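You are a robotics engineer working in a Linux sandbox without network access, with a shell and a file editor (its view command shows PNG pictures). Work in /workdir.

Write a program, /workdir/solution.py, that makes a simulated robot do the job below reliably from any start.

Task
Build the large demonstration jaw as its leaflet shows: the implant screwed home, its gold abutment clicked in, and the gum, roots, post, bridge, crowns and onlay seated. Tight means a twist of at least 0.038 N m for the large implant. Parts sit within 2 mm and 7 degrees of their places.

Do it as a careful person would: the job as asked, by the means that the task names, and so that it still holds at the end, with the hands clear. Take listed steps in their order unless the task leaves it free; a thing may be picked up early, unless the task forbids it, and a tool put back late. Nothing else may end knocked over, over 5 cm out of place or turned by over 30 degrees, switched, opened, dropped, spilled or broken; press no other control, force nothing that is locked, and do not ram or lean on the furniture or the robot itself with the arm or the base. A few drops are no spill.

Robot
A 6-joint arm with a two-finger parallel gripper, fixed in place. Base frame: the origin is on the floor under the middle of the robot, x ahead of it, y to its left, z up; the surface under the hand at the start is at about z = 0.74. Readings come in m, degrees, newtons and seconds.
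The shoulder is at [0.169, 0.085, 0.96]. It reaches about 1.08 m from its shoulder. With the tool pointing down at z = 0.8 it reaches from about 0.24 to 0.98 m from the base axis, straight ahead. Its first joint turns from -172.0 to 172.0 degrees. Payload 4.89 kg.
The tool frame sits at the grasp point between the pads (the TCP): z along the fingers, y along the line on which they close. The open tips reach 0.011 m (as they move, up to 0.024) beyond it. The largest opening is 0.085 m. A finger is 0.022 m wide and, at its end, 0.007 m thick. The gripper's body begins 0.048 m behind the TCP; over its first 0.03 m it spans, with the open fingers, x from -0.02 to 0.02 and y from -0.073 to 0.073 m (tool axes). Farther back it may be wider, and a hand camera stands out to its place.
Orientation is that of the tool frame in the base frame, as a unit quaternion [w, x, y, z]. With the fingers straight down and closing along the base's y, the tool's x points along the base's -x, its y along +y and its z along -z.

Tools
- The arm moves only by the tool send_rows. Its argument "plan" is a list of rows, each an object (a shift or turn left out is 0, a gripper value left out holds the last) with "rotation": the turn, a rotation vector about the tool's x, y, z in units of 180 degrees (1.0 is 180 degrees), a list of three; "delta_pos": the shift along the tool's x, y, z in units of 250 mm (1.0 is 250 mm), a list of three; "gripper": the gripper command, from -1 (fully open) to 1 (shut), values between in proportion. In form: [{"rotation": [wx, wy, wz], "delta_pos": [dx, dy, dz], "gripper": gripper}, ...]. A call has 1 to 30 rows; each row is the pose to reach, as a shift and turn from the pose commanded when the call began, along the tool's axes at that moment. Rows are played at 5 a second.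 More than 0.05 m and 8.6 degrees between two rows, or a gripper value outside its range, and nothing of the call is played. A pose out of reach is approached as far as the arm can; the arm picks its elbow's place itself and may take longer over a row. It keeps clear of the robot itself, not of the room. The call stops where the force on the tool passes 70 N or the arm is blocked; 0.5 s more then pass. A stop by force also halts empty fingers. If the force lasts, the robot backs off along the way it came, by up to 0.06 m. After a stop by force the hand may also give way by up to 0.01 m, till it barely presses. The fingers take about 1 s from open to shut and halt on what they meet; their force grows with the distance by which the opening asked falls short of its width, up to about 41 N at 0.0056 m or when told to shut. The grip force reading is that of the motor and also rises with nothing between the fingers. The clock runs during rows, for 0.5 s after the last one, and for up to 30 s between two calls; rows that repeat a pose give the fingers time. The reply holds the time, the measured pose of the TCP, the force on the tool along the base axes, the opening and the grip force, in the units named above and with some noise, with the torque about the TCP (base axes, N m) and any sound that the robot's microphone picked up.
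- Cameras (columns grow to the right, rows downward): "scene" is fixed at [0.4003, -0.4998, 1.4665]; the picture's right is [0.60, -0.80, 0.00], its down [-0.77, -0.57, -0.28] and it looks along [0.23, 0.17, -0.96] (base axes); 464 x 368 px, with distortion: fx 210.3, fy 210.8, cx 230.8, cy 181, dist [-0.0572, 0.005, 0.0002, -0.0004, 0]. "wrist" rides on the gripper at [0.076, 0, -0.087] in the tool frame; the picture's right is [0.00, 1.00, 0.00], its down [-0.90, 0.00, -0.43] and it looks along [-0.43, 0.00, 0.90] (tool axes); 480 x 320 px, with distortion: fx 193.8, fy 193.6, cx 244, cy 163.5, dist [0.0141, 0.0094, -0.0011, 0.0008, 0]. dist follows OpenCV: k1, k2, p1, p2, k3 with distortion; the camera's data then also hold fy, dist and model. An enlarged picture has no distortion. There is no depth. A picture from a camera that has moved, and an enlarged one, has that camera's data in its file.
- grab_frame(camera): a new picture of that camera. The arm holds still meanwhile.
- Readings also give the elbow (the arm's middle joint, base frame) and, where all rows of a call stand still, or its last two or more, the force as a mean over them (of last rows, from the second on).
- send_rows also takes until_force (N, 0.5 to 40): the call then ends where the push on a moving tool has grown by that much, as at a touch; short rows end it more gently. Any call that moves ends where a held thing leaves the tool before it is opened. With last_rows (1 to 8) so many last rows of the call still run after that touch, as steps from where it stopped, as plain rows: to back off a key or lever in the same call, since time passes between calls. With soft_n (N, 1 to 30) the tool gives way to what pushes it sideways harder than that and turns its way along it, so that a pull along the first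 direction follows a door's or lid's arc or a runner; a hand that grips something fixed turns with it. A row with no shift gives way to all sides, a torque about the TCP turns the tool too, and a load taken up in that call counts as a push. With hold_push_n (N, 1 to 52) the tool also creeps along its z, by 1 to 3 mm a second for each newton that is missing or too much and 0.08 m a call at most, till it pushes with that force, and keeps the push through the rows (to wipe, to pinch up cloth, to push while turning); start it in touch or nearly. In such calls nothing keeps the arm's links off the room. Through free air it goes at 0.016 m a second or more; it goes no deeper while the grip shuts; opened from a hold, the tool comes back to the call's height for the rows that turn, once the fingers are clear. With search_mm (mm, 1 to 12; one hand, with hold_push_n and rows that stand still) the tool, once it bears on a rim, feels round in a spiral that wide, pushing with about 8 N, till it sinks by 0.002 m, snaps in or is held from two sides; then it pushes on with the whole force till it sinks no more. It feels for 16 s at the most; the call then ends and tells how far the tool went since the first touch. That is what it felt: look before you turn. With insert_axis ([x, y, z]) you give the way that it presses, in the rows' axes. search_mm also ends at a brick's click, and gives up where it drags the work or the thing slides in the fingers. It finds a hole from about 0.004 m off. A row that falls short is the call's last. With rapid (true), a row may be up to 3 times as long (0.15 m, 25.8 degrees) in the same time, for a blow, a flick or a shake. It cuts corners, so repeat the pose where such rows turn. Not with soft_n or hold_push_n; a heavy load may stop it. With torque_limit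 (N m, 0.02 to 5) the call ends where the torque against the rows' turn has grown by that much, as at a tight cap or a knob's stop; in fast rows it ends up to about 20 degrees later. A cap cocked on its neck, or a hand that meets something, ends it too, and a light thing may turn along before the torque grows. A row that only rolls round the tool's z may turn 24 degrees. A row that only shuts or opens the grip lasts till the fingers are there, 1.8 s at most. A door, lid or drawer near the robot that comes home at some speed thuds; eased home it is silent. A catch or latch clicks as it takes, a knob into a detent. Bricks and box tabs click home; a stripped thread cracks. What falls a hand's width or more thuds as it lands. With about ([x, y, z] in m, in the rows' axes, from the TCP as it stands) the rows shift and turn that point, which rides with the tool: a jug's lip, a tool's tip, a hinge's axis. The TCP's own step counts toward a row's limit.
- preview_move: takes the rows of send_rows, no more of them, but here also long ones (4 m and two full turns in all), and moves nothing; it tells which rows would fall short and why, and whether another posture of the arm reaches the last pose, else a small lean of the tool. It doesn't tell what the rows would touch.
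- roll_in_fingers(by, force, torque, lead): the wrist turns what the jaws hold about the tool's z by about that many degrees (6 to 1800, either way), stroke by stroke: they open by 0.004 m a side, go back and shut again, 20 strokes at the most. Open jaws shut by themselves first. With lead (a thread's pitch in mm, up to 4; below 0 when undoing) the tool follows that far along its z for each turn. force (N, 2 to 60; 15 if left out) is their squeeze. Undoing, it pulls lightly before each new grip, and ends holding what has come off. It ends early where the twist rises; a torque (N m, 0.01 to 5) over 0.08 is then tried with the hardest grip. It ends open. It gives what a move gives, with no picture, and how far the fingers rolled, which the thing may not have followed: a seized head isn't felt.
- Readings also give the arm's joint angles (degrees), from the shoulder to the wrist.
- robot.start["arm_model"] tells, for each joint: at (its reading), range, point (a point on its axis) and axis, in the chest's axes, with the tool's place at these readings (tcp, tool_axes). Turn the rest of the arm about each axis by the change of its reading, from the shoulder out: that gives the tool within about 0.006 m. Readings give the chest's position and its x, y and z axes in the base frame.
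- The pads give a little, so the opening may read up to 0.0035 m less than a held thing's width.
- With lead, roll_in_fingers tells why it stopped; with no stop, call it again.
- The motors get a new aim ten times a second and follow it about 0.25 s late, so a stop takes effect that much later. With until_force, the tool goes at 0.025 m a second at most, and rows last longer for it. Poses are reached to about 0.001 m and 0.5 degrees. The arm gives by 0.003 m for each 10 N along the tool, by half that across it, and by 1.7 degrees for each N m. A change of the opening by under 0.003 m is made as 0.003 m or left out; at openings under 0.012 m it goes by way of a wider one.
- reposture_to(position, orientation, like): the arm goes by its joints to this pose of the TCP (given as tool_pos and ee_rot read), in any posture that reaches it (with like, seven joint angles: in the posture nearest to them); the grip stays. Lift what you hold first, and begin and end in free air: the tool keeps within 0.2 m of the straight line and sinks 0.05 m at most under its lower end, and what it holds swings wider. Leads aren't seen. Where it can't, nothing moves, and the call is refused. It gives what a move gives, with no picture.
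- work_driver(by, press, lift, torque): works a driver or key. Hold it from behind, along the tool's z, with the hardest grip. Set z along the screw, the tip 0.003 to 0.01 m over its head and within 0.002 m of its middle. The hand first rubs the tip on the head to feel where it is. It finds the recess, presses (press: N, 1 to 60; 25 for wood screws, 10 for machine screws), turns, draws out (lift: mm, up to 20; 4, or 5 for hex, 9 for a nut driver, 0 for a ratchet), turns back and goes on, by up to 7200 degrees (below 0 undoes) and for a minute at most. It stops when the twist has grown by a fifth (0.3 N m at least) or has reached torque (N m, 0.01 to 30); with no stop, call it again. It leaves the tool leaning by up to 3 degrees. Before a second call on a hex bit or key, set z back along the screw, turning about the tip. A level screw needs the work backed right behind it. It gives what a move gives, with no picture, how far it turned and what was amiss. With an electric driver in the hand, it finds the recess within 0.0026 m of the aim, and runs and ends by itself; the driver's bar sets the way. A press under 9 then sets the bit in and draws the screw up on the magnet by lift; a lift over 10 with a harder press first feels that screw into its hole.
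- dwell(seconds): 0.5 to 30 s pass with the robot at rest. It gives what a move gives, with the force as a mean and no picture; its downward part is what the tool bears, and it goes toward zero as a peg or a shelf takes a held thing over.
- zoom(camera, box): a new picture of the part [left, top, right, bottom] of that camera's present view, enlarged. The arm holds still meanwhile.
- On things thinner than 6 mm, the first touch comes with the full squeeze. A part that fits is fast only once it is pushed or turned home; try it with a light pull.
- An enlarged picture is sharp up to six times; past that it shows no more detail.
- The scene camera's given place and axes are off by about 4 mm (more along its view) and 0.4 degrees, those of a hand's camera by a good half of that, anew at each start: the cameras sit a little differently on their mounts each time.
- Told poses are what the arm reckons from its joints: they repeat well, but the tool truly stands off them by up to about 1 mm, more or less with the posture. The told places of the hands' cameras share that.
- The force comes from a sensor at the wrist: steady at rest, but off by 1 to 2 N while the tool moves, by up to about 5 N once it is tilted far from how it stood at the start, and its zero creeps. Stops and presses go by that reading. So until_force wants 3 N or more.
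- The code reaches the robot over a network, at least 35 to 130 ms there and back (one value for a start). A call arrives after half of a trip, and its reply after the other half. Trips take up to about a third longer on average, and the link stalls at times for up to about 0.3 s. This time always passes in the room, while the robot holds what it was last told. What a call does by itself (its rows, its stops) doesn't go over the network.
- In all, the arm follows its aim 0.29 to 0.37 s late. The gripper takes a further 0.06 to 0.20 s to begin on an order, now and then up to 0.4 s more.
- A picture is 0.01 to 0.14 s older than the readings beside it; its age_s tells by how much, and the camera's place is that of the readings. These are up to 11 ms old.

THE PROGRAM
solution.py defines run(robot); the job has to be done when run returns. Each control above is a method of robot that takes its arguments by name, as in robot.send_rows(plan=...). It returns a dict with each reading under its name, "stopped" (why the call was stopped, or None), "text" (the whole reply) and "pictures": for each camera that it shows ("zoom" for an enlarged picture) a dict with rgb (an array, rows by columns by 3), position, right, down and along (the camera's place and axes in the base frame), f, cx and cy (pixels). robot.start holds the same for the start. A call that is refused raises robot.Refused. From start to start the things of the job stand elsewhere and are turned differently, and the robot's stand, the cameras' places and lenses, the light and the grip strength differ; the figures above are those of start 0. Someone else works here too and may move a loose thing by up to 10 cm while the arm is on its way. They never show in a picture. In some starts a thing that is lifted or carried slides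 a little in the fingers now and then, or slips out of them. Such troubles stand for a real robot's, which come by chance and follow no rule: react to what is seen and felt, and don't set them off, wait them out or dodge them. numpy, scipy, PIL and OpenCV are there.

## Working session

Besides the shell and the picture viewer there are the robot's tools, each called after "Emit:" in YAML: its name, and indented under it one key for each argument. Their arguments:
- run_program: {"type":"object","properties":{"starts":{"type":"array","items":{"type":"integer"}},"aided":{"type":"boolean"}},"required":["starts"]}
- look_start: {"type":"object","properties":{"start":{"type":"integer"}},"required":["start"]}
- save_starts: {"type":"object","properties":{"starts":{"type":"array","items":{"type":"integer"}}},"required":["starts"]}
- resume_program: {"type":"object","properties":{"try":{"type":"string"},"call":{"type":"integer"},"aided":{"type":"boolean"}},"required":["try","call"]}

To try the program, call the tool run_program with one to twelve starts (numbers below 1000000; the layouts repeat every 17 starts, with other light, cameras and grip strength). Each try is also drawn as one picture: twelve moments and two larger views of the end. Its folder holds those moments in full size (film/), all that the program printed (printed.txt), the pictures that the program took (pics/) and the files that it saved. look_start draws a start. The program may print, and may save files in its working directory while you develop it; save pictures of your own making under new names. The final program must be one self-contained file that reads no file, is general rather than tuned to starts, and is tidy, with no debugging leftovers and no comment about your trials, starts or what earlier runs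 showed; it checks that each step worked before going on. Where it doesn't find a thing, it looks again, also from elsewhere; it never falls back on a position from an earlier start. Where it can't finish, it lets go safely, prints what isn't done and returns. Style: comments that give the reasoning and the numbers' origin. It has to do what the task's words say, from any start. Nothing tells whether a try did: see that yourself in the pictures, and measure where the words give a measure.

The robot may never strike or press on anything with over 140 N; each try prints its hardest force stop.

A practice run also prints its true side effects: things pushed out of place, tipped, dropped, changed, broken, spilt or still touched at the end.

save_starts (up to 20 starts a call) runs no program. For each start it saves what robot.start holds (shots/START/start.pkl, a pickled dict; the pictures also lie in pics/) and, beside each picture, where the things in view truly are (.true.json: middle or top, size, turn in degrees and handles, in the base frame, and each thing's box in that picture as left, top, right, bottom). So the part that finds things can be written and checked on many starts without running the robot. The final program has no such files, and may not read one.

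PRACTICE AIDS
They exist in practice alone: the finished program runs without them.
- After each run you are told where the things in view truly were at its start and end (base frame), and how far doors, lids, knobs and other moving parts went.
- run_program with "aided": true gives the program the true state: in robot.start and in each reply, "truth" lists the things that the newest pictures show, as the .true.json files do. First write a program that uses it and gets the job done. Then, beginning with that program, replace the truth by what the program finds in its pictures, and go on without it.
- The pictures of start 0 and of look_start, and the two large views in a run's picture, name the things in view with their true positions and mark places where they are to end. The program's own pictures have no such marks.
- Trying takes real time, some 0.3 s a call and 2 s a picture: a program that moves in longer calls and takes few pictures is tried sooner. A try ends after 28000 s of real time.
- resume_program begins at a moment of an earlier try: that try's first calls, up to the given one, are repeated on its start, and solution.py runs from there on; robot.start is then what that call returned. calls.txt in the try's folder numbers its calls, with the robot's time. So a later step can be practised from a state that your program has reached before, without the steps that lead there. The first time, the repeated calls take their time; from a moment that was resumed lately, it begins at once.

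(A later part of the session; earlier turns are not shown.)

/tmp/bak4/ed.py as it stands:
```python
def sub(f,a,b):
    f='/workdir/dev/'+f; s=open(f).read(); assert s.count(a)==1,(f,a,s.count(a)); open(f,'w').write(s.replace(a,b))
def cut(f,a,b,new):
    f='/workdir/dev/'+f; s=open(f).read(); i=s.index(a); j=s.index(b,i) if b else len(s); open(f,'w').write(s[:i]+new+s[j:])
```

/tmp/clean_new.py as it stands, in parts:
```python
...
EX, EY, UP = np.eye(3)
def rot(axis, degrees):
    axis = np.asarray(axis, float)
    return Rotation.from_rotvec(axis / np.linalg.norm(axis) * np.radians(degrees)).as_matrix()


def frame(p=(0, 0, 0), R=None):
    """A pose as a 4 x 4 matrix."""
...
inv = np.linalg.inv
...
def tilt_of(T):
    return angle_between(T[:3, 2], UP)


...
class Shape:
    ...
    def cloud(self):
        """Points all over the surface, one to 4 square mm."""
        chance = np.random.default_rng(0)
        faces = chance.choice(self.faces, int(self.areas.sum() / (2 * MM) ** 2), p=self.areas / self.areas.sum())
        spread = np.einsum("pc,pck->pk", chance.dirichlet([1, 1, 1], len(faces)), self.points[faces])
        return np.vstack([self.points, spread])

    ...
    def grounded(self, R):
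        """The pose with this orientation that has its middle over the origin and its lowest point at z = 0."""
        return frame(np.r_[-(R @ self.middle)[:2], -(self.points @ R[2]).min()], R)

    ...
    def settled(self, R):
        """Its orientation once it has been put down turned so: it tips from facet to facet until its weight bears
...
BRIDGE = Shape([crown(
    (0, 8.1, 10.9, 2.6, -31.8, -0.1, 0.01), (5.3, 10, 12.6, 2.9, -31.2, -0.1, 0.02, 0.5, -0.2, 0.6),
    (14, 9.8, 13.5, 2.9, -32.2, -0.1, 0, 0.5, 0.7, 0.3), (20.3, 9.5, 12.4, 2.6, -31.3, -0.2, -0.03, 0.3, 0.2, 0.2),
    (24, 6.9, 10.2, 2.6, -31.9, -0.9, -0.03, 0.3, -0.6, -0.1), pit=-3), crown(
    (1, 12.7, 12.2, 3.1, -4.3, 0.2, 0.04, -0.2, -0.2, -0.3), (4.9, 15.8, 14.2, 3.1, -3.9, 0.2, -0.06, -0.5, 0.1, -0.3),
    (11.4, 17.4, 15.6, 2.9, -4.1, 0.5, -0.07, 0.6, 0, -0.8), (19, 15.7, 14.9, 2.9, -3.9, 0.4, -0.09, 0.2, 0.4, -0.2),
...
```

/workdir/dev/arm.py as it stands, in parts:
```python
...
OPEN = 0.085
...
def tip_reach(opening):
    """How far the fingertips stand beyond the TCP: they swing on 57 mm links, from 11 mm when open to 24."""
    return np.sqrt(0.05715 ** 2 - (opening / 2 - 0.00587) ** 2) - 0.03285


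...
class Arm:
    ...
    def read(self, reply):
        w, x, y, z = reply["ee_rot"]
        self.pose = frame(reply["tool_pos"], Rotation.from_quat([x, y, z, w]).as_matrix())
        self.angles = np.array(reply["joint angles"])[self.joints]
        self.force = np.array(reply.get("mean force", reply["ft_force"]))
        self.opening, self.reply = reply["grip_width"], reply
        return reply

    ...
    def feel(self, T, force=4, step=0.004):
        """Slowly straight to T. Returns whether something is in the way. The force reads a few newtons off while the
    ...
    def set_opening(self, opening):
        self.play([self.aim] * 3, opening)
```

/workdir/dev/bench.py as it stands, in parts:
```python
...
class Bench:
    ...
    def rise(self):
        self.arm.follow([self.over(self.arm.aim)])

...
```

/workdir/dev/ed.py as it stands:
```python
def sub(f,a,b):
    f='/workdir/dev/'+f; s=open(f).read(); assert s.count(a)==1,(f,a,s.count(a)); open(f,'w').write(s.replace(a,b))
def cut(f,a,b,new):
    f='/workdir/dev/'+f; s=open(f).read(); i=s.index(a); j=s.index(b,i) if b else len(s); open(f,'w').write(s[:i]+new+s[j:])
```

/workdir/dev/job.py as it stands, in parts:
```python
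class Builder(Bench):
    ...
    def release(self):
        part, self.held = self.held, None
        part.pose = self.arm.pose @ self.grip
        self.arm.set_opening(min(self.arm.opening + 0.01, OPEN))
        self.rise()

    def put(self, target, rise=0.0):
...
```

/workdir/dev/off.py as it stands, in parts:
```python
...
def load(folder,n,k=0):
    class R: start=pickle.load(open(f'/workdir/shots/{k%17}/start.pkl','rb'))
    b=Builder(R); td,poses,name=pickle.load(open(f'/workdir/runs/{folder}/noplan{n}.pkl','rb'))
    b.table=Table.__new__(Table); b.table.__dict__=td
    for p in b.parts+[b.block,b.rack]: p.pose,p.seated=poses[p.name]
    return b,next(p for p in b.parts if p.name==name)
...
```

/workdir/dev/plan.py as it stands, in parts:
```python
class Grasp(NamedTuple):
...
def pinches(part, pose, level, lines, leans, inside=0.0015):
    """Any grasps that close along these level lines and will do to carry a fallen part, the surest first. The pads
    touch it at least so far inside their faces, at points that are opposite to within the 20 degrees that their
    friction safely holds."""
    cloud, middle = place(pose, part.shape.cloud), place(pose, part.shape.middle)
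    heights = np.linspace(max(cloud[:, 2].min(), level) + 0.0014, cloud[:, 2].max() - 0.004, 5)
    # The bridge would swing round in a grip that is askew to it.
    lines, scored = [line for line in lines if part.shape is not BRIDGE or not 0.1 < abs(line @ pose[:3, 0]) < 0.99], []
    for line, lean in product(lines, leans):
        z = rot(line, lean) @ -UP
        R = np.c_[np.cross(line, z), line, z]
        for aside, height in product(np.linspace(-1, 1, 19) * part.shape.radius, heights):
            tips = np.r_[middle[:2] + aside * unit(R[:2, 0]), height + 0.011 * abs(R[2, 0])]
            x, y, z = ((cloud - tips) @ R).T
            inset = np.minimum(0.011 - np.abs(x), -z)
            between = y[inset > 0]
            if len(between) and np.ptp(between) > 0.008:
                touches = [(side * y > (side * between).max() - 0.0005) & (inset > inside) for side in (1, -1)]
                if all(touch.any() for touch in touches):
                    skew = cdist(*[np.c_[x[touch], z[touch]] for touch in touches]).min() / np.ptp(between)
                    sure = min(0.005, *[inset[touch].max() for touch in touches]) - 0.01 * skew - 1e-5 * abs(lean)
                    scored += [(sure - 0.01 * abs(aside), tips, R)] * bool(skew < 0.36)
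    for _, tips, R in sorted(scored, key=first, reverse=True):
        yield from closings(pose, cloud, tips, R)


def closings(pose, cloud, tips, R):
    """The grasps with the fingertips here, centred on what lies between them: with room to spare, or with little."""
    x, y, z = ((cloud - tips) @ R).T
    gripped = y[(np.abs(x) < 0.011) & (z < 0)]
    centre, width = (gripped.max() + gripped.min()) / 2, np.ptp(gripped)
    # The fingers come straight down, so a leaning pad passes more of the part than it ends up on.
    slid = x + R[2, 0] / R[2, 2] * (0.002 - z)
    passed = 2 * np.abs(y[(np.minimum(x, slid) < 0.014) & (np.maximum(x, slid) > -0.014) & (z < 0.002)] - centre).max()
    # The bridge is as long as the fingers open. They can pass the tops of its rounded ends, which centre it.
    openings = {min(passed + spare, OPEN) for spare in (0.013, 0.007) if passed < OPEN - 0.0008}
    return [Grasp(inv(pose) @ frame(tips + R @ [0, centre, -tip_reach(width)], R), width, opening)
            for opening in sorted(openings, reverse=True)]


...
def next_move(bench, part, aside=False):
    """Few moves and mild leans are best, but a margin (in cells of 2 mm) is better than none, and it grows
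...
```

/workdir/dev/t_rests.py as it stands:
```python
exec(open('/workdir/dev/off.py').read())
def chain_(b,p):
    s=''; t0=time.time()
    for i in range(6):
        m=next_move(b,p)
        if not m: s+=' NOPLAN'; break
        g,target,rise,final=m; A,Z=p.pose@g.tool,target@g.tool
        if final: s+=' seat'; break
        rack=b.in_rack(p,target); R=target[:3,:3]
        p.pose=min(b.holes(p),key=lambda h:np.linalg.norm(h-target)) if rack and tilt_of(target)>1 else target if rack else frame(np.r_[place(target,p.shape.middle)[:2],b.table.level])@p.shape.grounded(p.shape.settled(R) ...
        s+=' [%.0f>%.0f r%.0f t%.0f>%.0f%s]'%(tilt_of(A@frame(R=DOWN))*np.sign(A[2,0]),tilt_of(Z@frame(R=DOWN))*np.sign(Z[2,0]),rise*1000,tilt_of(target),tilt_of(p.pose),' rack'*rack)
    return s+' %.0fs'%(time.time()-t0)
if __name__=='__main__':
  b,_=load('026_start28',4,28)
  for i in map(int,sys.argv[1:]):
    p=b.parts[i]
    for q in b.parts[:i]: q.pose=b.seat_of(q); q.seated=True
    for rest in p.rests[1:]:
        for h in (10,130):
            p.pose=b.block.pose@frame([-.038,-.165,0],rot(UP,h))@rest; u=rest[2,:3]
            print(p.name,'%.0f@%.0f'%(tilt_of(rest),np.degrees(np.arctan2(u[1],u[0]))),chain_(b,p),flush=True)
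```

Emit:
run_program:
  starts: [119,120,121,122,123,124]
  aided: true

```text
start 119: the program ran to its end; ended at 2488 s after 1285 calls; force stops 0; side effects: none; picture: runs/051_start119/film.png
truly, at the start (base frame, m): demonstration jaw block middle [0.522, -0.601, 0.769], turned -91.0 degrees; gum strip middle [0.614, -0.592, 0.745], turned -87.0 degrees; hollow canine root middle [0.581, -0.458, 0.763], turned -16.0 degrees; premolar root middle [0.69, -0.775, 0.769], turned 6.0 degrees; molar root middle [0.728, -0.554, 0.769], turned 118.0 degrees; drilled molar middle [0.506, -0.79, 0.769], turned -71.0 degrees; core post middle [0.421, -0.457, 0.776], turned -91.0 degrees; molar onlay middle [0.417, -0.739, 0.779], turned -91.0 degrees; large bridge middle [0.591, -0.385, 0.753], turned 136.0 degrees; large pointed crown middle [0.344, -0.424, 0.756], turned 177.0 degrees; large implant crown middle [0.561, -0.764, 0.753], turned 100.0 degrees; large implant middle [0.348, -0.487, 0.747], turned -14.0 degrees; implant abutment middle [0.418, -0.645, 0.779], turned -91.0 degrees; address label middle [0.622, -0.245, 0.815], turned -90.0 degrees; label feeder middle [0.656, -0.245, 0.777], turned -90.0 degrees; blue mailer right inner wall middle [0.48, -0.187, 0.741], turned to 0.0 degrees (shut 90.0, open 0.0)
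truly, at the end (base frame, m): demonstration jaw block middle [0.522, -0.601, 0.769], turned -92.0 degrees; gum strip middle [0.522, -0.601, 0.797], turned -92.0 degrees; hollow canine root middle [0.524, -0.531, 0.784], turned -91.0 degrees; premolar root middle [0.522, -0.579, 0.79], turned 88.0 degrees; molar root middle [0.521, -0.636, 0.79], turned -92.0 degrees; drilled molar middle [0.52, -0.67, 0.79], turned -91.0 degrees; molar onlay middle [0.52, -0.67, 0.823], turned -93.0 degrees; large bridge middle [0.625, -0.373, 0.756], turned 27.0 degrees; large pointed crown middle [0.524, -0.532, 0.822], turned -92.0 degrees; large implant crown middle [0.524, -0.555, 0.821], turned -92.0 degrees; large implant middle [0.523, -0.555, 0.786], turned -148.0 degrees; root rack middle [0.419, -0.575, 0.758], turned -91.0 degrees; address label middle [0.622, -0.245, 0.815], turned -90.0 degrees; label feeder middle [0.656, -0.245, 0.777], turned -90.0 degrees; demonstration jaw leaflet middle [0.865, -0.522, 0.873], turned -89.0 degrees
truly, parts that move: blue mailer right inner wall turns from 90 (shut) to 0 (open) degrees: 0 at the start, 0 to 0 on the way, 0 at the end; blue mailer right front ear turns from 90 (shut) to 0 (open) degrees: -0 at the start, -0 to -0 on the way, -0 at the end; blue mailer right wall top turns from 90 (shut) to 0 (open) degrees: 0 at the start, 0 to 0 on the way, 0 at the end; blue mailer right outer wall turns from 90 (shut) to 0 (open) degrees: -0 at the start, -0 to -0 on the way, -0 at the end; blue mailer right back ear turns from 90 (shut) to 0 (open) degrees: 0 at the start, 0 to 0 on the way, 0 at the end; blue mailer right lid wing turns from 90 (shut) to 0 (open) degrees: 0 at the start, 0 to 0 on the way, 0 at the end

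start 120: the program ran to its end; ended at 1146 s after 669 calls; force stops 0; side effects: none; picture: runs/051_start120/film.png
truly, at the start (base frame, m): demonstration jaw block middle [0.622, -0.375, 0.769], turned -86.0 degrees; gum strip middle [0.728, -0.429, 0.745], turned -91.0 degrees; hollow canine root middle [0.498, -0.189, 0.763], turned 23.0 degrees; premolar root middle [0.457, -0.476, 0.769], turned -151.0 degrees; molar root middle [0.461, -0.275, 0.769], turned 153.0 degrees; drilled molar middle [0.748, -0.189, 0.769], turned 82.0 degrees; molar onlay middle [0.52, -0.589, 0.779], turned -90.0 degrees; large bridge middle [0.578, -0.156, 0.753], turned -67.0 degrees; large pointed crown middle [0.457, -0.393, 0.756], turned -59.0 degrees; large implant crown middle [0.635, -0.59, 0.753], turned 47.0 degrees; large implant middle [0.76, -0.275, 0.747], turned 92.0 degrees; implant abutment middle [0.52, -0.496, 0.779], turned -90.0 degrees
truly, at the end (base frame, m): demonstration jaw block middle [0.621, -0.375, 0.769], turned -86.0 degrees; gum strip middle [0.621, -0.375, 0.797], turned -86.0 degrees; hollow canine root middle [0.616, -0.305, 0.784], turned -86.0 degrees; drilled molar middle [0.627, -0.443, 0.79], turned -87.0 degrees; molar onlay middle [0.627, -0.443, 0.823], turned -88.0 degrees; large bridge middle [0.623, -0.384, 0.82], turned -86.0 degrees; large pointed crown middle [0.616, -0.305, 0.822], turned -85.0 degrees; large implant crown middle [0.618, -0.329, 0.821], turned -86.0 degrees; large implant middle [0.618, -0.329, 0.786], turned 97.0 degrees; root rack middle [0.52, -0.425, 0.758], turned -90.0 degrees; address label middle [0.722, -0.095, 0.815], turned -90.0 degrees; label feeder middle [0.756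, -0.095, 0.777], turned -90.0 degrees; blue mailer right inner wall middle [0.58, -0.037, 0.741], turned to 0.0 degrees (shut 90.0, open 0.0); blue mailer right wall top middle [0.58, -0.005, 0.741], turned to 0.0 degrees (shut 90.0, open 0.0); blue mailer right outer wall middle [0.58, 0.027, 0.741], turned to -0.0 degrees (shut 90.0, open 0.0); blue mailer right front ear middle [0.493, 0.034, 0.741], turned to -0.0 degrees (shut 90.0, open 0.0)
truly, parts that move: blue mailer right front ear turns from 90 (shut) to 0 (open) degrees: -0 at the start, -0 to -0 on the way, -0 at the end; blue mailer front wall turns from 90 (shut) to 0 (open) degrees: 0 at the start, 0 to 0 on the way, 0 at the end; blue mailer right outer wall turns from 90 (shut) to 0 (open) degrees: -0 at the start, -0 to -0 on the way, -0 at the end; blue mailer right wall top turns from 90 (shut) to 0 (open) degrees: 0 at the start, 0 to 0 on the way, 0 at the end; blue mailer right inner wall turns from 90 (shut) to 0 (open) degrees: 0 at the start, 0 to 0 on the way, 0 at the end; blue mailer right back ear turns from 90 (shut) to 0 (open) degrees: 0 at the start, 0 to 0 on the way, 0 at the end; blue mailer right lid wing turns from 90 (shut) to 0 (open) degrees: 0 at the start, 0 to 0 on the way, 0 at the end; blue mailer lid turns from 90 (shut) to 0 (open) degrees: -0 at the start, -0 to -0 on the way, -0 at the end

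start 121: the program ran to its end; ended at 1718 s after 885 calls; force stops 0; side effects: none; picture: runs/051_start121/film.png
truly, at the start (base frame, m): demonstration jaw block middle [0.33, 0.675, 0.769], turned -49.0 degrees; gum strip middle [0.401, 0.764, 0.745], turned -42.0 degrees; hollow canine root middle [0.217, 0.771, 0.763], turned -131.0 degrees; premolar root middle [0.554, 0.69, 0.769], turned 92.0 degrees; molar root middle [0.254, 0.902, 0.769], turned -119.0 degrees; drilled molar middle [0.331, 0.896, 0.769], turned -163.0 degrees; core post middle [0.161, 0.716, 0.776], turned -45.0 degrees; molar onlay middle [0.36, 0.517, 0.779], turned -45.0 degrees; large bridge middle [0.089, 0.857, 0.753], turned 115.0 degrees; large pointed crown middle [0.206, 0.585, 0.756], turned -41.0 degrees; large implant crown middle [0.499, 0.781, 0.753], turned -17.0 degrees; large implant middle [0.438, 0.746, 0.753], turned 152.0 degrees; implant abutment middle [0.294, 0.583, 0.779], turned -45.0 degrees; root rack middle [0.244, 0.633, 0.758], turned -45.0 degrees
truly, at the end (base frame, m): demonstration jaw block middle [0.33, 0.674, 0.769], turned -49.0 degrees; gum strip middle [0.33, 0.674, 0.797], turned -49.0 degrees; drilled molar middle [0.375, 0.623, 0.79], turned -49.0 degrees; molar onlay middle [0.375, 0.623, 0.823], turned -49.0 degrees; large bridge middle [0.337, 0.667, 0.82], turned -48.0 degrees; large pointed crown middle [0.284, 0.727, 0.822], turned -49.0 degrees; large implant crown middle [0.3, 0.709, 0.821], turned -49.0 degrees; root rack middle [0.244, 0.633, 0.758], turned -45.0 degrees; address label middle [0.153, 1.009, 0.815], turned -45.0 degrees; demonstration jaw leaflet middle [0.494, 0.99, 0.873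], turned -47.0 degrees; label feeder middle [0.177, 1.033, 0.777], turned -45.0 degrees; blue mailer right inner wall middle [0.012, 0.95, 0.741], turned to 0.0 degrees (shut 90.0, open 0.0)
truly, parts that move: blue mailer right inner wall turns from 90 (shut) to 0 (open) degrees: 0 at the start, 0 to 0 on the way, 0 at the end; blue mailer right front ear turns from 90 (shut) to 0 (open) degrees: -0 at the start, -0 to -0 on the way, -0 at the end; blue mailer right wall top turns from 90 (shut) to 0 (open) degrees: 0 at the start, 0 to 0 on the way, 0 at the end; blue mailer right back ear turns from 90 (shut) to 0 (open) degrees: 0 at the start, 0 to 0 on the way, 0 at the end

start 122: the program ran to its end; ended at 1326 s after 695 calls; force stops 0; side effects: none; picture: runs/051_start122/film.png
truly, at the start (base frame, m): demonstration jaw block middle [0.494, -0.52, 0.769], turned -94.0 degrees; gum strip middle [0.585, -0.525, 0.745], turned -90.0 degrees; hollow canine root middle [0.303, -0.54, 0.763], turned 174.0 degrees; premolar root middle [0.468, -0.702, 0.769], turned 140.0 degrees; molar root middle [0.304, -0.491, 0.769], turned 176.0 degrees; drilled molar middle [0.48, -0.275, 0.769], turned 10.0 degrees; molar onlay middle [0.371, -0.685, 0.779], turned -91.0 degrees; large bridge middle [0.544, -0.341, 0.753], turned 175.0 degrees; large pointed crown middle [0.545, -0.697, 0.756], turned 67.0 degrees; large implant crown middle [0.651, -0.625, 0.753], turned 101.0 degrees; large implant middle [0.299, -0.675, 0.747], turned 67.0 degrees; implant abutment middle [0.374, -0.591, 0.779], turned -91.0 degrees; address label middle [0.572, -0.195, 0.815], turned -90.0 degrees; label feeder middle [0.606, -0.195, 0.777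], turned -90.0 degrees; blue mailer right back ear middle [0.517, -0.066, 0.741], turned to 0.0 degrees (shut 90.0, open 0.0); blue mailer right inner wall middle [0.43, -0.137, 0.741], turned to 0.0 degrees (shut 90.0, open 0.0)
truly, at the end (base frame, m): demonstration jaw block middle [0.494, -0.52, 0.769], turned -94.0 degrees; gum strip middle [0.494, -0.52, 0.797], turned -94.0 degrees; hollow canine root middle [0.499, -0.45, 0.784], turned -92.0 degrees; drilled molar middle [0.49, -0.588, 0.79], turned -94.0 degrees; molar onlay middle [0.49, -0.589, 0.823], turned -96.0 degrees; large bridge middle [0.493, -0.529, 0.82], turned -93.0 degrees; large pointed crown middle [0.499, -0.449, 0.822], turned -93.0 degrees; large implant crown middle [0.498, -0.474, 0.821], turned -94.0 degrees; large implant middle [0.497, -0.474, 0.786], turned 89.0 degrees; root rack middle [0.376, -0.521, 0.758], turned -91.0 degrees; address label middle [0.572, -0.195, 0.815], turned -90.0 degrees; label feeder middle [0.606, -0.195, 0.777], turned -90.0 degrees; blue mailer right inner wall middle [0.43, -0.137, 0.741], turned to 0.0 degrees (shut 90.0, open 0.0); demonstration jaw leaflet middle [0.819, -0.468, 0.873], turned -92.0 degrees; blue mailer right wall top middle [0.43, -0.105, 0.741], turned to 0.0 degrees (shut 90.0, open 0.0); blue mailer right outer wall middle [0.43, -0.073, 0.741], turned to -0.0 degrees (shut 90.0, open 0.0)
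truly, parts that move: blue mailer right back ear turns from 90 (shut) to 0 (open) degrees: 0 at the start, 0 to 0 on the way, 0 at the end; blue mailer right inner wall turns from 90 (shut) to 0 (open) degrees: 0 at the start, 0 to 0 on the way, 0 at the end; blue mailer right front ear turns from 90 (shut) to 0 (open) degrees: -0 at the start, -0 to -0 on the way, -0 at the end; blue mailer right outer wall turns from 90 (shut) to 0 (open) degrees: -0 at the start, -0 to -0 on the way, -0 at the end; blue mailer right wall top turns from 90 (shut) to 0 (open) degrees: 0 at the start, 0 to 0 on the way, 0 at the end; blue mailer right lid wing turns from 90 (shut) to 0 (open) degrees: 0 at the start, 0 to 0 on the way, 0 at the end; blue mailer front wall turns from 90 (shut) to 0 (open) degrees: 0 at the start, 0 to 0 on the way, 0 at the end; blue mailer back wall turns from 90 (shut) to 0 (open) degrees: -0 at the start, -0 to -0 on the way, -0 at the end

start 123: the program ran to its end; ended at 1140 s after 663 calls; force stops 0; side effects: none; picture: runs/051_start123/film.png
truly, at the start (base frame, m): demonstration jaw block middle [0.597, -0.449, 0.769], turned -92.0 degrees; gum strip middle [0.685, -0.475, 0.745], turned -90.0 degrees; hollow canine root middle [0.416, -0.665, 0.763], turned 166.0 degrees; premolar root middle [0.516, -0.501, 0.769], turned -154.0 degrees; molar root middle [0.478, -0.249, 0.769], turned -123.0 degrees; drilled molar middle [0.705, -0.293, 0.769], turned 179.0 degrees; core post middle [0.47, -0.358, 0.776], turned -90.0 degrees; molar onlay middle [0.47, -0.639, 0.779], turned -90.0 degrees; large bridge middle [0.58, -0.273, 0.753], turned 177.0 degrees; large pointed crown middle [0.748, -0.498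, 0.756], turned 60.0 degrees; large implant crown middle [0.403, -0.564, 0.753], turned -81.0 degrees; large implant middle [0.551, -0.201, 0.747], turned 115.0 degrees; implant abutment middle [0.47, -0.546, 0.779], turned -90.0 degrees; root rack middle [0.47, -0.475, 0.758], turned -90.0 degrees
truly, at the end (base frame, m): demonstration jaw block middle [0.597, -0.448, 0.769], turned -92.0 degrees; gum strip middle [0.597, -0.448, 0.797], turned -92.0 degrees; molar onlay middle [0.595, -0.517, 0.823], turned -92.0 degrees; large bridge middle [0.596, -0.458, 0.82], turned -91.0 degrees; large pointed crown middle [0.599, -0.378, 0.822], turned -91.0 degrees; large implant crown middle [0.598, -0.402, 0.821], turned -92.0 degrees; root rack middle [0.47, -0.475, 0.758], turned -90.0 degrees; address label middle [0.672, -0.145, 0.815], turned -90.0 degrees; label feeder middle [0.706, -0.145, 0.777], turned -90.0 degrees; demonstration jaw leaflet middle [0.907, -0.421, 0.873], turned -95.0 degrees; blue mailer right inner wall middle [0.53, -0.087, 0.741], turned to 0.0 degrees (shut 90.0, open 0.0); blue mailer right wall top middle [0.53, -0.055, 0.741], turned to 0.0 degrees (shut 90.0, open 0.0)
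truly, parts that move: blue mailer right outer wall turns from 90 (shut) to 0 (open) degrees: -0 at the start, -0 to -0 on the way, -0 at the end; blue mailer right front ear turns from 90 (shut) to 0 (open) degrees: -0 at the start, -0 to -0 on the way, -0 at the end; blue mailer right wall top turns from 90 (shut) to 0 (open) degrees: 0 at the start, 0 to 0 on the way, 0 at the end; blue mailer right inner wall turns from 90 (shut) to 0 (open) degrees: 0 at the start, 0 to 0 on the way, 0 at the end; blue mailer right back ear turns from 90 (shut) to 0 (open) degrees: 0 at the start, 0 to 0 on the way, 0 at the end; blue mailer front wall turns from 90 (shut) to 0 (open) degrees: 0 at the start, 0 to 0 on the way, 0 at the end; blue mailer back wall turns from 90 (shut) to 0 (open) degrees: -0 at the start, -0 to -0 on the way, -0 at the end; blue mailer tuck flap turns from 90 (shut) to 0 (open) degrees: -0 at the start, -0 to -0 on the way, -0 at the end

start 124: the program ran to its end; ended at 1407 s after 766 calls; force stops 0; side effects: none; picture: runs/051_start124/film.png
truly, at the start (base frame, m): demonstration jaw block middle [0.588, -0.41, 0.769], turned -95.0 degrees; gum strip middle [0.685, -0.425, 0.745], turned -90.0 degrees; hollow canine root middle [0.514, -0.438, 0.763], turned -88.0 degrees; premolar root middle [0.406, -0.212, 0.769], turned 175.0 degrees; molar root middle [0.454, -0.157, 0.769], turned 90.0 degrees; drilled molar middle [0.734, -0.506, 0.769], turned 126.0 degrees; molar onlay middle [0.47, -0.589, 0.779], turned -90.0 degrees; large bridge middle [0.694, -0.227, 0.753], turned -140.0 degrees; large pointed crown middle [0.624, -0.62, 0.756], turned -160.0 degrees; large implant crown middle [0.41,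 -0.581, 0.753], turned 171.0 degrees; large implant middle [0.385, -0.302, 0.747], turned -179.0 degrees; implant abutment middle [0.47, -0.496, 0.779], turned -90.0 degrees; root rack middle [0.47, -0.425, 0.758], turned -90.0 degrees
truly, at the end (base frame, m): demonstration jaw block middle [0.588, -0.41, 0.769], turned -95.0 degrees; gum strip middle [0.589, -0.41, 0.797], turned -95.0 degrees; hollow canine root middle [0.594, -0.34, 0.784], turned 86.0 degrees; molar onlay middle [0.582, -0.477, 0.823], turned -97.0 degrees; large bridge middle [0.587, -0.419, 0.82], turned -95.0 degrees; large pointed crown middle [0.595, -0.34, 0.822], turned -94.0 degrees; large implant crown middle [0.592, -0.364, 0.821], turned -95.0 degrees; root rack middle [0.47, -0.425, 0.758], turned -90.0 degrees; label feeder middle [0.706, -0.095, 0.777], turned -90.0 degrees; blue mailer right inner wall middle [0.53, -0.037, 0.741], turned to 0.0 degrees (shut 90.0, open 0.0); blue mailer right wall top middle [0.53, -0.005, 0.741], turned to 0.0 degrees (shut 90.0, open 0.0); demonstration jaw leaflet middle [0.927, -0.348, 0.873], turned -101.0 degrees; blue mailer right outer wall middle [0.53, 0.027, 0.741], turned to -0.0 degrees (shut 90.0, open 0.0); blue mailer right back ear middle [0.617, 0.034, 0.741], turned to 0.0 degrees (shut 90.0, open 0.0); blue mailer right front ear middle [0.443, 0.034, 0.741], turned to -0.0 degrees (shut 90.0, open 0.0)
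truly, parts that move: blue mailer right outer wall turns from 90 (shut) to 0 (open) degrees: -0 at the start, -0 to -0 on the way, -0 at the end; blue mailer right front ear turns from 90 (shut) to 0 (open) degrees: -0 at the start, -0 to -0 on the way, -0 at the end; blue mailer right wall top turns from 90 (shut) to 0 (open) degrees: 0 at the start, 0 to 0 on the way, 0 at the end; blue mailer right inner wall turns from 90 (shut) to 0 (open) degrees: 0 at the start, 0 to 0 on the way, 0 at the end; blue mailer right back ear turns from 90 (shut) to 0 (open) degrees: 0 at the start, 0 to 0 on the way, 0 at the end; blue mailer right lid wing turns from 90 (shut) to 0 (open) degrees: 0 at the start, 0 to 0 on the way, 0 at the end; blue mailer front wall turns from 90 (shut) to 0 (open) degrees: 0 at the start, 0 to 0 on the way, 0 at the end; blue mailer back wall turns from 90 (shut) to 0 (open) degrees: -0 at the start, -0 to -0 on the way, -0 at the end
```

```bash
cd /workdir; for d in runs/051_*; do echo "--- $d"; grep -E "## (DROP|LIES|FAILED)|^[a-z ]+: |Traceback" $d/printed.txt | grep -v "left the tool" | cut -c1-130; done
```

```text
--- runs/051_start119
   ## DROP implant from [-82.6 138.8  49.2] w 0 call 73
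implant: it slipped out of the fingers
   ## LIES implant [-83.9 152.    7.3] tilt 84 found
implant: the fingers did not close on the implant
   ## DROP molar root from [-187.   -98.5  128.6] w 0 call 189
implant: it slipped out of the fingers
   ## LIES molar root [-187.1 -105.7   34.3] tilt 0 found
   ## DROP drilled molar from [ 68.1   0.  158.6] w 0 call 445
drilled molar: it slipped out of the fingers
   ## LIES drilled molar [69.  -0.1 50.3] tilt 0 found
   ## DROP bridge from [-93.6  27.6 141. ] w 0 call 566
   ## LIES bridge [-173.1   95.    15.3] tilt 108 found
bridge: the fingers did not close on the bridge
bridge: the fingers did not close on the bridge
bridge: the fingers did not close on the bridge
bridge: the fingers did not close on the bridge
bridge: the fingers did not close on the bridge
bridge: the fingers did not close on the bridge
bridge: the fingers did not close on the bridge
bridge: the fingers did not close on the bridge
   ## FAILED bridge (array([-231. ,   96.6,   16.3]), 79)
--- runs/051_start120
   ## DROP gum from [-0.4  0.4 78.2] w 46 call 130
   ## DROP premolar root from [-22.2  -0.2 125.3] w 0 call 228
premolar root: it slipped out of the fingers
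   ## LIES premolar root [-21.8  -0.4  49.8] tilt 0 found
   ## LIES gum [ 0.2 -1.1 56.8] tilt 0 found
   ## DROP abutment from [-44.1   0.3 106.3] w 0 call 382
abutment: it slipped out of the fingers
   ## LIES abutment [-45.8  -0.7  70.8] tilt 0 found
   ## DROP bridge from [  9.4   1.4 137.1] w 0 call 466
bridge: it slipped out of the fingers
   ## LIES bridge [ 9.5  0.2 79.8] tilt 0 found
   ## DROP implant crown from [-45.5  -0.4 108.5] w 24 call 565
--- runs/051_start121
   ## DROP gum from [ -0.    0.4 134.4] w 0 call 129
gum: it slipped out of the fingers
   ## LIES gum [ 0.7 -0.6 56.8] tilt 0 found
   ## DROP canine root from [-75.3  -1.2 139.6] w 0 call 192
   ## LIES canine root [-69.2  -0.9  43.8] tilt 0 found
   ## DROP molar root from [-199.   -37.9  151.2] w 0 call 281
   ## LIES molar root [-232.4   52.8   11.8] tilt 83 found
   ## DROP bridge from [-296.7  -62.    87.7] w 0 call 516
bridge: it slipped out of the fingers
   ## LIES bridge [-266.1  -72.8   12.8] tilt 0 found
   ## DROP pointed crown from [ 21.1 113.2  49.2] w 0 call 601
pointed crown: it slipped out of the fingers
   ## LIES pointed crown [ 25.9 156.8   6.8] tilt 119 found
   ## DROP implant crown from [ 37.4 106.6 140.8] w 0 call 728
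   ## LIES implant crown [-199.3  185.7    9.8] tilt 113 found
--- runs/051_start122
   ## DROP post from [-70.   -0.8 114.4] w 0 call 270
post: it slipped out of the fingers
   ## LIES post [-69.5   0.6  66.8] tilt 0 found
   ## DROP pointed crown from [-19.4  14.1 134.8] w 0 call 394
   ## LIES pointed crown [-29.8 130.6   6.8] tilt 119 found
   ## DROP implant crown from [ -7.2 129.4 104.6] w 0 call 519
   ## LIES implant crown [ 8.1 54.8 10.8] tilt 88 found
--- runs/051_start123
gum: the gum is not where it was thought to be
   ## DROP premolar root from [  6.7 -29.1 142.3] w 0 call 245
   ## LIES premolar root [ -3.7 -72.    8.5] tilt 83 found
   ## DROP onlay from [ 70.8  -0.1 111.8] w 28 call 596
onlay: it slipped out of the fingers
   ## LIES onlay [69.3  0.8 83.5] tilt 0 found
--- runs/051_start124
   ## DROP implant from [129.1  74.5 119.7] w 0 call 90
   ## LIES implant [ 48.2 104.   14.6] tilt 82 found
   ## DROP canine root from [-26.6 -29.1 141.7] w 0 call 249
   ## LIES canine root [-28.  -68.5   5.6] tilt 82 found
   ## DROP molar root from [-152.8 -105.3  153.9] w 0 call 400
   ## LIES molar root [-200.1    0.9   13.6] tilt 83 found
   ## DROP bridge from [  9.5   0.3 132. ] w 0 call 615
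bridge: it slipped out of the fingers
   ## LIES bridge [ 9.9 -1.2 79.6] tilt 0 found
```

```bash
cd /workdir; grep -A62 "## DROP bridge" runs/051_start119/printed.txt | grep -v "^survey\|^bridge" | cut -c1-175 | head -52; grep -B6 "implant: the fingers did not" runs/051_start119/printed.txt | cut -c1-170;  ls runs/051_start119 | grep "bridge" | head -12
```

```text
   ## DROP bridge from [-93.6  27.6 141. ] w 0 call 566
   ## LIES bridge [-173.1   95.    15.3] tilt 108 found
 inspect bridge ['31/36', '24/25', '45/52', '22/26', '53/53', '25/26'] [-173.1   95.6   15.8] err [ 0.6 -0.   0.5] yaw 0 tilt 108/108 call 609
  plan bridge (array([-208. ,   33. ,   12.4]), '70') 2s
  glance bridge ['67'] [ 0.1 -0.   0. ] 0.00
  hold 83.0 of 82.9 lean 14 call 614
  in hand ['46/47/43'] [-0.3  0.  -0.2] [ 0.1 -0.  -0.2] err [ 0.5 -0.7  0.2] yaw -0 tilt 70/70
  lower True [-0.5 -0.4  0.8] short 0.0 [-1.6  5.5  0.2] call 620
 inspect bridge ['10/10', '6/7', '35/37', '28/25', '55/55', '23/25'] [-213.     7.6   15.5] err [ 0.8 -0.4  0.2] yaw 0 tilt 108/108 call 628
  plan bridge (array([-16. , 103.3,  13.4]), '77') 3s
  glance bridge ['50'] [-0.2  0.3 -0. ] 0.01
  hold 83.6 of 83.3 lean 21 call 633
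  in hand ['48/49/48'] [-0.   0.2  0.3] [-0.2 -0.4  0.1] err [-0.1  0.3 -0.1] yaw 0 tilt 77/77
  lower True [ 0.1 -0.6 -0.2] short 0.0 [0.4 2.2 0.9] call 639
 inspect bridge ['53/54', '21/23', '52/53', '23/23', '53/54', '23/24'] [-19.2  91.5  16.1] err [ 0.8  0.3 -0.2] yaw 1 tilt 79/78 call 647
  plan bridge (array([-209.2,   27.4,    5.7]), '28') 3s
  glance bridge ['60'] [0.2 0.1 0. ] 0.02
  hold 84.7 of 80.3 lean 7 call 653
 inspect bridge ['54/54', '23/23', '54/54', '22/22', '54/54', '22/22'] [-46.1 113.   16.3] err [ 0.1 -0.3 -0. ] yaw -0 tilt 79/78 call 696
  plan bridge (array([-110.5,  136.3,    5.8]), '28') 3s
  glance bridge ['60'] [ 0.1  0.3 -0. ] 0.02
  hold 85.3 of 80.4 lean 14 call 702
 inspect bridge ['55/55', '22/24', '55/55', '22/24', '53/55', '22/23'] [-68.3 138.2  16. ] err [ 0.8 -0.8 -0.3] yaw -0 tilt 79/78 call 745
  plan bridge (array([-44. , 142.4,  -0. ]), '0') 3s
  glance bridge ['62'] [0.1 0.1 0. ] 0.29
  hold 85.3 of 80.5 lean 28 call 751
 inspect bridge ['29/30', '16/18', '39/40', '26/29', '56/57', '28/29'] [-60.6 156.1  15.6] err [ 0.5 -0.1  0.3] yaw 0 tilt 108/109 call 794
  plan bridge (array([-204.7,   35.6,   11.2]), '63') 3s
  glance bridge ['68'] [-0.  -0.1  0. ] 0.08
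  hold 83.0 of 82.9 lean 14 call 799
  in hand ['47/47/48'] [ 0.2  0.1 -0. ] [-0. -0. -0.] err [ 0.4 -0.7 -0.6] yaw -1 tilt 62/63
  lower True [-0.7 -0.4  0.8] short 0.0 [-2.7  5.8  1.9] call 805
 inspect bridge ['8/8', '5/6', '34/37', '25/26', '58/58', '24/27'] [-217.1   13.8   15.7] err [ 0.6 -0.7  0.4] yaw 1 tilt 108/108 call 813
  plan bridge (array([-204.1,   36.3,   13.4]), '77') 3s
  glance bridge ['62'] [ 0.4 -0.2  0. ] 0.04
  hold 83.3 of 83.3 lean 28 call 818
  in hand ['35/41/48'] [0.1 0.1 1.6] [ 0.2  1.1 -0.4] err [ 1.8 -1.5  0.3] yaw -2 tilt 77/76
  lower True [-0.3 -0.9  0.3] short 0.0 [-2.   5.2  0.9] call 824
 inspect bridge ['51/53', '23/23', '52/53', '21/22', '53/53', '22/23'] [-211.2   25.2   16.3] err [ 0.8 -0.9  0. ] yaw 1 tilt 79/79 call 832
  plan bridge (array([-40. , 142.5,  -0. ]), '0') 3s
  glance bridge ['60'] [-0.2  0.2 -0. ] 0.36
  hold 85.3 of 80.5 lean 28 call 838
 inspect bridge ['32/38', '24/25', '38/39', '26/25', '55/55', '27/27'] [-198.7   37.8   15.9] err [ 0.2 -0.6  0.6] yaw 0 tilt 108/108 call 881
  plan bridge (array([-204.3,   34.3,   13.4]), '77') 2s
  glance bridge ['62'] [ 0.2 -0.1  0. ] 0.03
  hold 83.0 of 83.3 lean 28 call 886
  in hand ['40/46/42'] [0.1 0.1 1. ] [ 0.3  1.1 -0.6] err [ 1.2 -0.8  0.1] yaw -1 tilt 77/76
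  lower True [-0.6 -1.1  0.6] short 0.0 [-2.6  5.1  2.1] call 892
 inspect bridge ['50/51', '22/23', '51/52', '22/24', '51/52', '22/24'] [-210.8   22.9   16.3] err [ 0.5 -0.1 -0. ] yaw 0 tilt 79/78 call 900
  plan bridge (array([-44. , 140.4,   0. ]), '0') 2s
  glance bridge ['64'] [-0.1  0.1 -0. ] 0.43
   ## 905 send_rows stopped in row 1: the held thing left the tool; the commanded pose is now the measured one [] []
survey 114 #2 mount [-1.9  1.2 -3.3] level 739.70 []
   ## LIES implant [-83.9 152.    7.3] tilt 84 found
 inspect implant ['51/51', '51/51', '51/51'] [-83.9 152.1   6.9] err [ 0.1  0.  -0.4] yaw 149 tilt 84/85 call 120
  plan implant (array([ -46.6, -103.7,    7.9]), '0') 1s
  glance implant ['42'] [-0.2 -0.3 -0. ] 0.76
  hold 27.9 of 14.8 lean 35 call 127
implant: the fingers did not close on the implant
v068_inspect_bridge.jpg
v069_glance_bridge.jpg
v070_inspect_bridge.jpg
v071_glance_bridge.jpg
v072_held_bridge.jpg
v073_inspect_bridge.jpg
v074_glance_bridge.jpg
v075_held_bridge.jpg
v076_inspect_bridge.jpg
v077_glance_bridge.jpg
v078_inspect_bridge.jpg
v079_glance_bridge.jpg
```

```bash
cd /workdir/dev; export OMP_NUM_THREADS=1 OPENBLAS_NUM_THREADS=1; python - <<'E'
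exec(open('/workdir/dev/ed.py').read())
sub('plan.py','''    # The bridge is as long as the fingers open. They can pass the tops of its rounded ends, which centre it.
    openings = {min(passed + spare, OPEN) for spare in (0.013, 0.007) if passed < OPEN - 0.0008}
    return [Grasp(inv(pose) @ frame(tips + R @ [0, centre, -tip_reach(width)], R), width, opening)
            for opening in sorted(openings, reverse=True)]
''','''    openings = [passed + spare for spare in (0.013, 0.007) if passed + spare < OPEN]
    # The bridge is as long as the fingers open. Its rounded ends hold only within 3 mm of that length.
    if width > OPEN - 0.003 and passed < OPEN - 0.0006:
        openings = [OPEN]
    return [Grasp(inv(pose) @ frame(tips + R @ [0, centre, -tip_reach(width)], R), width, gap) for gap in openings]
''')
sub('plan.py','''    heights = np.linspace(max(cloud[:, 2].min(), level) + 0.0014, cloud[:, 2].max() - 0.004, 5)
''','''    bottom, top = max(cloud[:, 2].min(), level) + 0.0014, cloud[:, 2].max() - 0.004
    heights = np.linspace(bottom, top, 15 if part.shape is BRIDGE else 5)
''')
sub('job.py','''        self.arm.set_opening(min(self.arm.opening + 0.01, OPEN))
        self.rise()
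''','''        room = OPEN - self.arm.opening
        self.arm.set_opening(self.arm.opening + min(room, 0.01))
        if room < 0.004:  # leaning pads that rose now would rub past its widest part and roll it over
            self.arm.feel(self.arm.aim @ frame(-UP * 0.015))
        self.rise()
''')
E
cat > t_b5.py <<'E'
exec(open('/workdir/dev/t_rests.py').read().split("if __name__")[0])
b,p=load('045_start106',3,106)
ways=[p.shape.grounded(p.shape.settled(rot(EX,a))) for a in (78,-78,180)]+[p.shape.grounded(rot(EX,a)) for a in (108,-108)]
for rest in ways:
    p.pose=b.block.pose@frame([-.1,.1,0],rot(UP,int(sys.argv[1])))@rest
    m=next_move(b,p); print('%.0f %s'%(tilt_of(rest),np.sign(rest[2,1])),m and '%.1f'%(m[0].width*1000),chain_(b,p),flush=True)
E
timeout 550 python t_b5.py 10 > /tmp/a.txt & timeout 550 python t_b5.py 110 > /tmp/b.txt; wait; cat /tmp/a.txt /tmp/b.txt
```

```text
78 1.0 83.4  [35>-15 r1 t28>0] seat 4s
77 -1.0 83.4  [35>-28 r2 t14>0] seat 4s
178 1.0 83.8  [28>-45 r0 t106>94] [28>-38 r2 t28>0] seat 117s
108 1.0 83.4  [42>-31 r1 t35>0] seat 4s
108 -1.0 83.0  [35>-38 r2 t35>0] seat 4s
78 1.0 83.5  [-49>15 r0 t14>0] seat 4s
77 -1.0 22.5  [10>10 r0 t77>77] [0>42 r0 t35>0] seat 11s
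178 1.0 84.2  [49>-45 r0 t85>79] [7>-37 r1 t35>0] seat 69s
108 1.0 83.3  [-49>31 r2 t28>0] seat 4s
108 -1.0 83.5  [-7>-38 r2 t77>77] [-7>42 r1 t28>0] seat 9s
```

```bash
cd /workdir/dev; ls; cat build.sh; cat res.py; cat drop.py; cat drop.json; ls ../runs | tail -20
```

```text
arm.py
ba.py
base.py
bench.py
block.pkl
build.sh
dbg.py
drop.json
drop.py
e1.py
e2.py
e3.py
e4.py
ed.py
exp.py
fb.py
find.py
fit_block.py
fit_parts.py
geom.py
good_032.py.txt
good_038.py.txt
good_043.py.txt
good_048.py.txt
head.py
job.py
lib.py
mont.py
off.py
ortho.py
parts.pkl
parts.py
plan.py
probe.py
rep.sh
res.py
res0.py
res0.txt
see.py
shapes.py
shapes0.py
sheet.png
show.sh
state.pkl
t_106.py
t_77.py
t_b.py
t_b2.py
t_b3.py
t_b4.py
t_b5.py
t_calls.py
t_grip.py
t_guess.py
t_guess2.py
t_id.py
t_inspect.py
t_noplan.py
t_plan.py
t_plot.py
t_reach.py
t_rests.py
t_stats.py
t_sweep.py
t_thr.py
t_thr2.py
table.py
vs.py
#!/bin/bash
# usage: build.sh extra-files...
cd /workdir/dev; cat head.py geom.py shapes.py see.py find.py arm.py parts.py table.py bench.py plan.py job.py "$@" > ../solution.py

# ---- development: resume with a known state ----
def run(robot):
    D.t0=time.time(); D.file=open('replies.txt','w',buffering=1); D.log=[]; D.truth={}; D.calls=D.n=0; D.b=None
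    P=Proxy(robot); now=P.start
    S=pickle.load(open('/workdir/dev/state.pkl','rb')); P.start=S['start']
    b=Builder(P); b.arm.read(P.dwell(seconds=0.5)); b.arm.aim=b.arm.pose
    b.table=Table.__new__(Table); b.table.__dict__=S['table']; b.white=S['white']; b.eye.mount=S['mount']
    for p in b.parts+[b.block,b.rack]:
        p.pose,p.seated=S['poses'][p.name]; p.fast=p.fast or p.seated
    try:
        b.parts[8].pose=None
        SCRIPT(b)
    except Exception: print(traceback.format_exc())
    summary(); pickle.dump(D.log,open('log.pkl','wb')); print(' '*3000)
def SCRIPT(b):
    b.install(b.parts[8])

# ---- development: made-up slips ----
_get=Proxy.__getattr__
def getattr_(s,n):
    f=_get(s,n)
    if n!='send_rows': return f
    def g(**k):
        b=D.b
        if not hasattr(D,'rng'):
            D.rng=np.random.default_rng(int(s.start['pictures']['scene']['rgb'].sum())+DROPSEED); D.left=None; D.done=set(); D.cur=None
        if not b or not b.held: D.cur=None; return f(**k)
        if D.cur is None:
            D.cur=b.held; D.left=None
            if b.held.name not in D.done and D.rng.random()<DROPS.get(b.held.name,DROPS['*']): D.left=int(D.rng.integers(16,56))
        if D.left is None or 'torque_limit' in k or k.get('until_force',0)>8 or 'gripper' in k['plan'][0]: return f(**k)
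        if D.left>=len(k['plan']): D.left-=len(k['plan']); return f(**k)
        k['plan']=k['plan'][:max(D.left,1)]; D.left=None; r=f(**k)
        if r['stopped']: return r
        D.done.add(b.held.name); w=r['grip_width']; z={'delta_pos':[0,0,0],'rotation':[0,0,0]}
        f(plan=[dict(z,gripper=float(np.clip(1-2*(w+.012)/OPEN,-1,1)))]*3); r=f(plan=[dict(z,gripper=1)]*3)
        t=D.truth.get(NAMES.get(b.held.name,b.held.name))
        print('   ## DROP',b.held.name,'from',place(inv(b.block.pose),r['tool_pos'])*1000,'w %.0f'%(r['grip_width']*1000),'call',D.calls)
        r=dict(r); r['stopped']='the held thing left the tool'; return r
    return g
Proxy.__getattr__=getattr_
def a_survey2(s,b,r):
    for n in getattr(D,'done',set())-getattr(D,'shown',set()):
        t=D.truth.get(NAMES.get(n,n)); p=next(p for p in s.parts if p.name==n)
        if t: print('   ## LIES',n,place(inv(s.block.pose),t['centre'])*1000,'tilt',t['tilt'],'found' if p.pose is not None and np.linalg.norm(p.middle-t['centre'])<.012 else 'NOT FOUND')
    D.shown=set(getattr(D,'done',set()))
hook('survey',a_survey2)
import json
DROPSEED,DROPS=json.load(open('/workdir/dev/drop.json'))
_install=Builder.install
def install(s,p):
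    if p.name in D.failed: return
    try: _install(s,p)
    except Trouble as e:
        t=D.truth.get(NAMES.get(p.name,p.name)); D.failed.add(p.name)
        print('   ## FAILED',p.name,t and (place(inv(s.block.pose),t['centre'])*1000,t['tilt']))
        if p.name=='gum': raise
        s.missing=lambda: [q for q in Builder.missing(s) if q.name not in D.failed]
Builder.install=install; D.failed=set()
[2,{"*":0.25,"post":0.35,"abutment":0.35,"pointed crown":0.35,"implant crown":0.35,"onlay":0.35,"bridge":0.9,"gum":0.3}]
045_start98
045_start99
047_start106
048_start109
048_start110
048_start111
048_start112
048_start113
048_start114
048_start115
048_start116
048_start117
048_start118
050_start110
051_start119
051_start120
051_start121
051_start122
051_start123
051_start124
```

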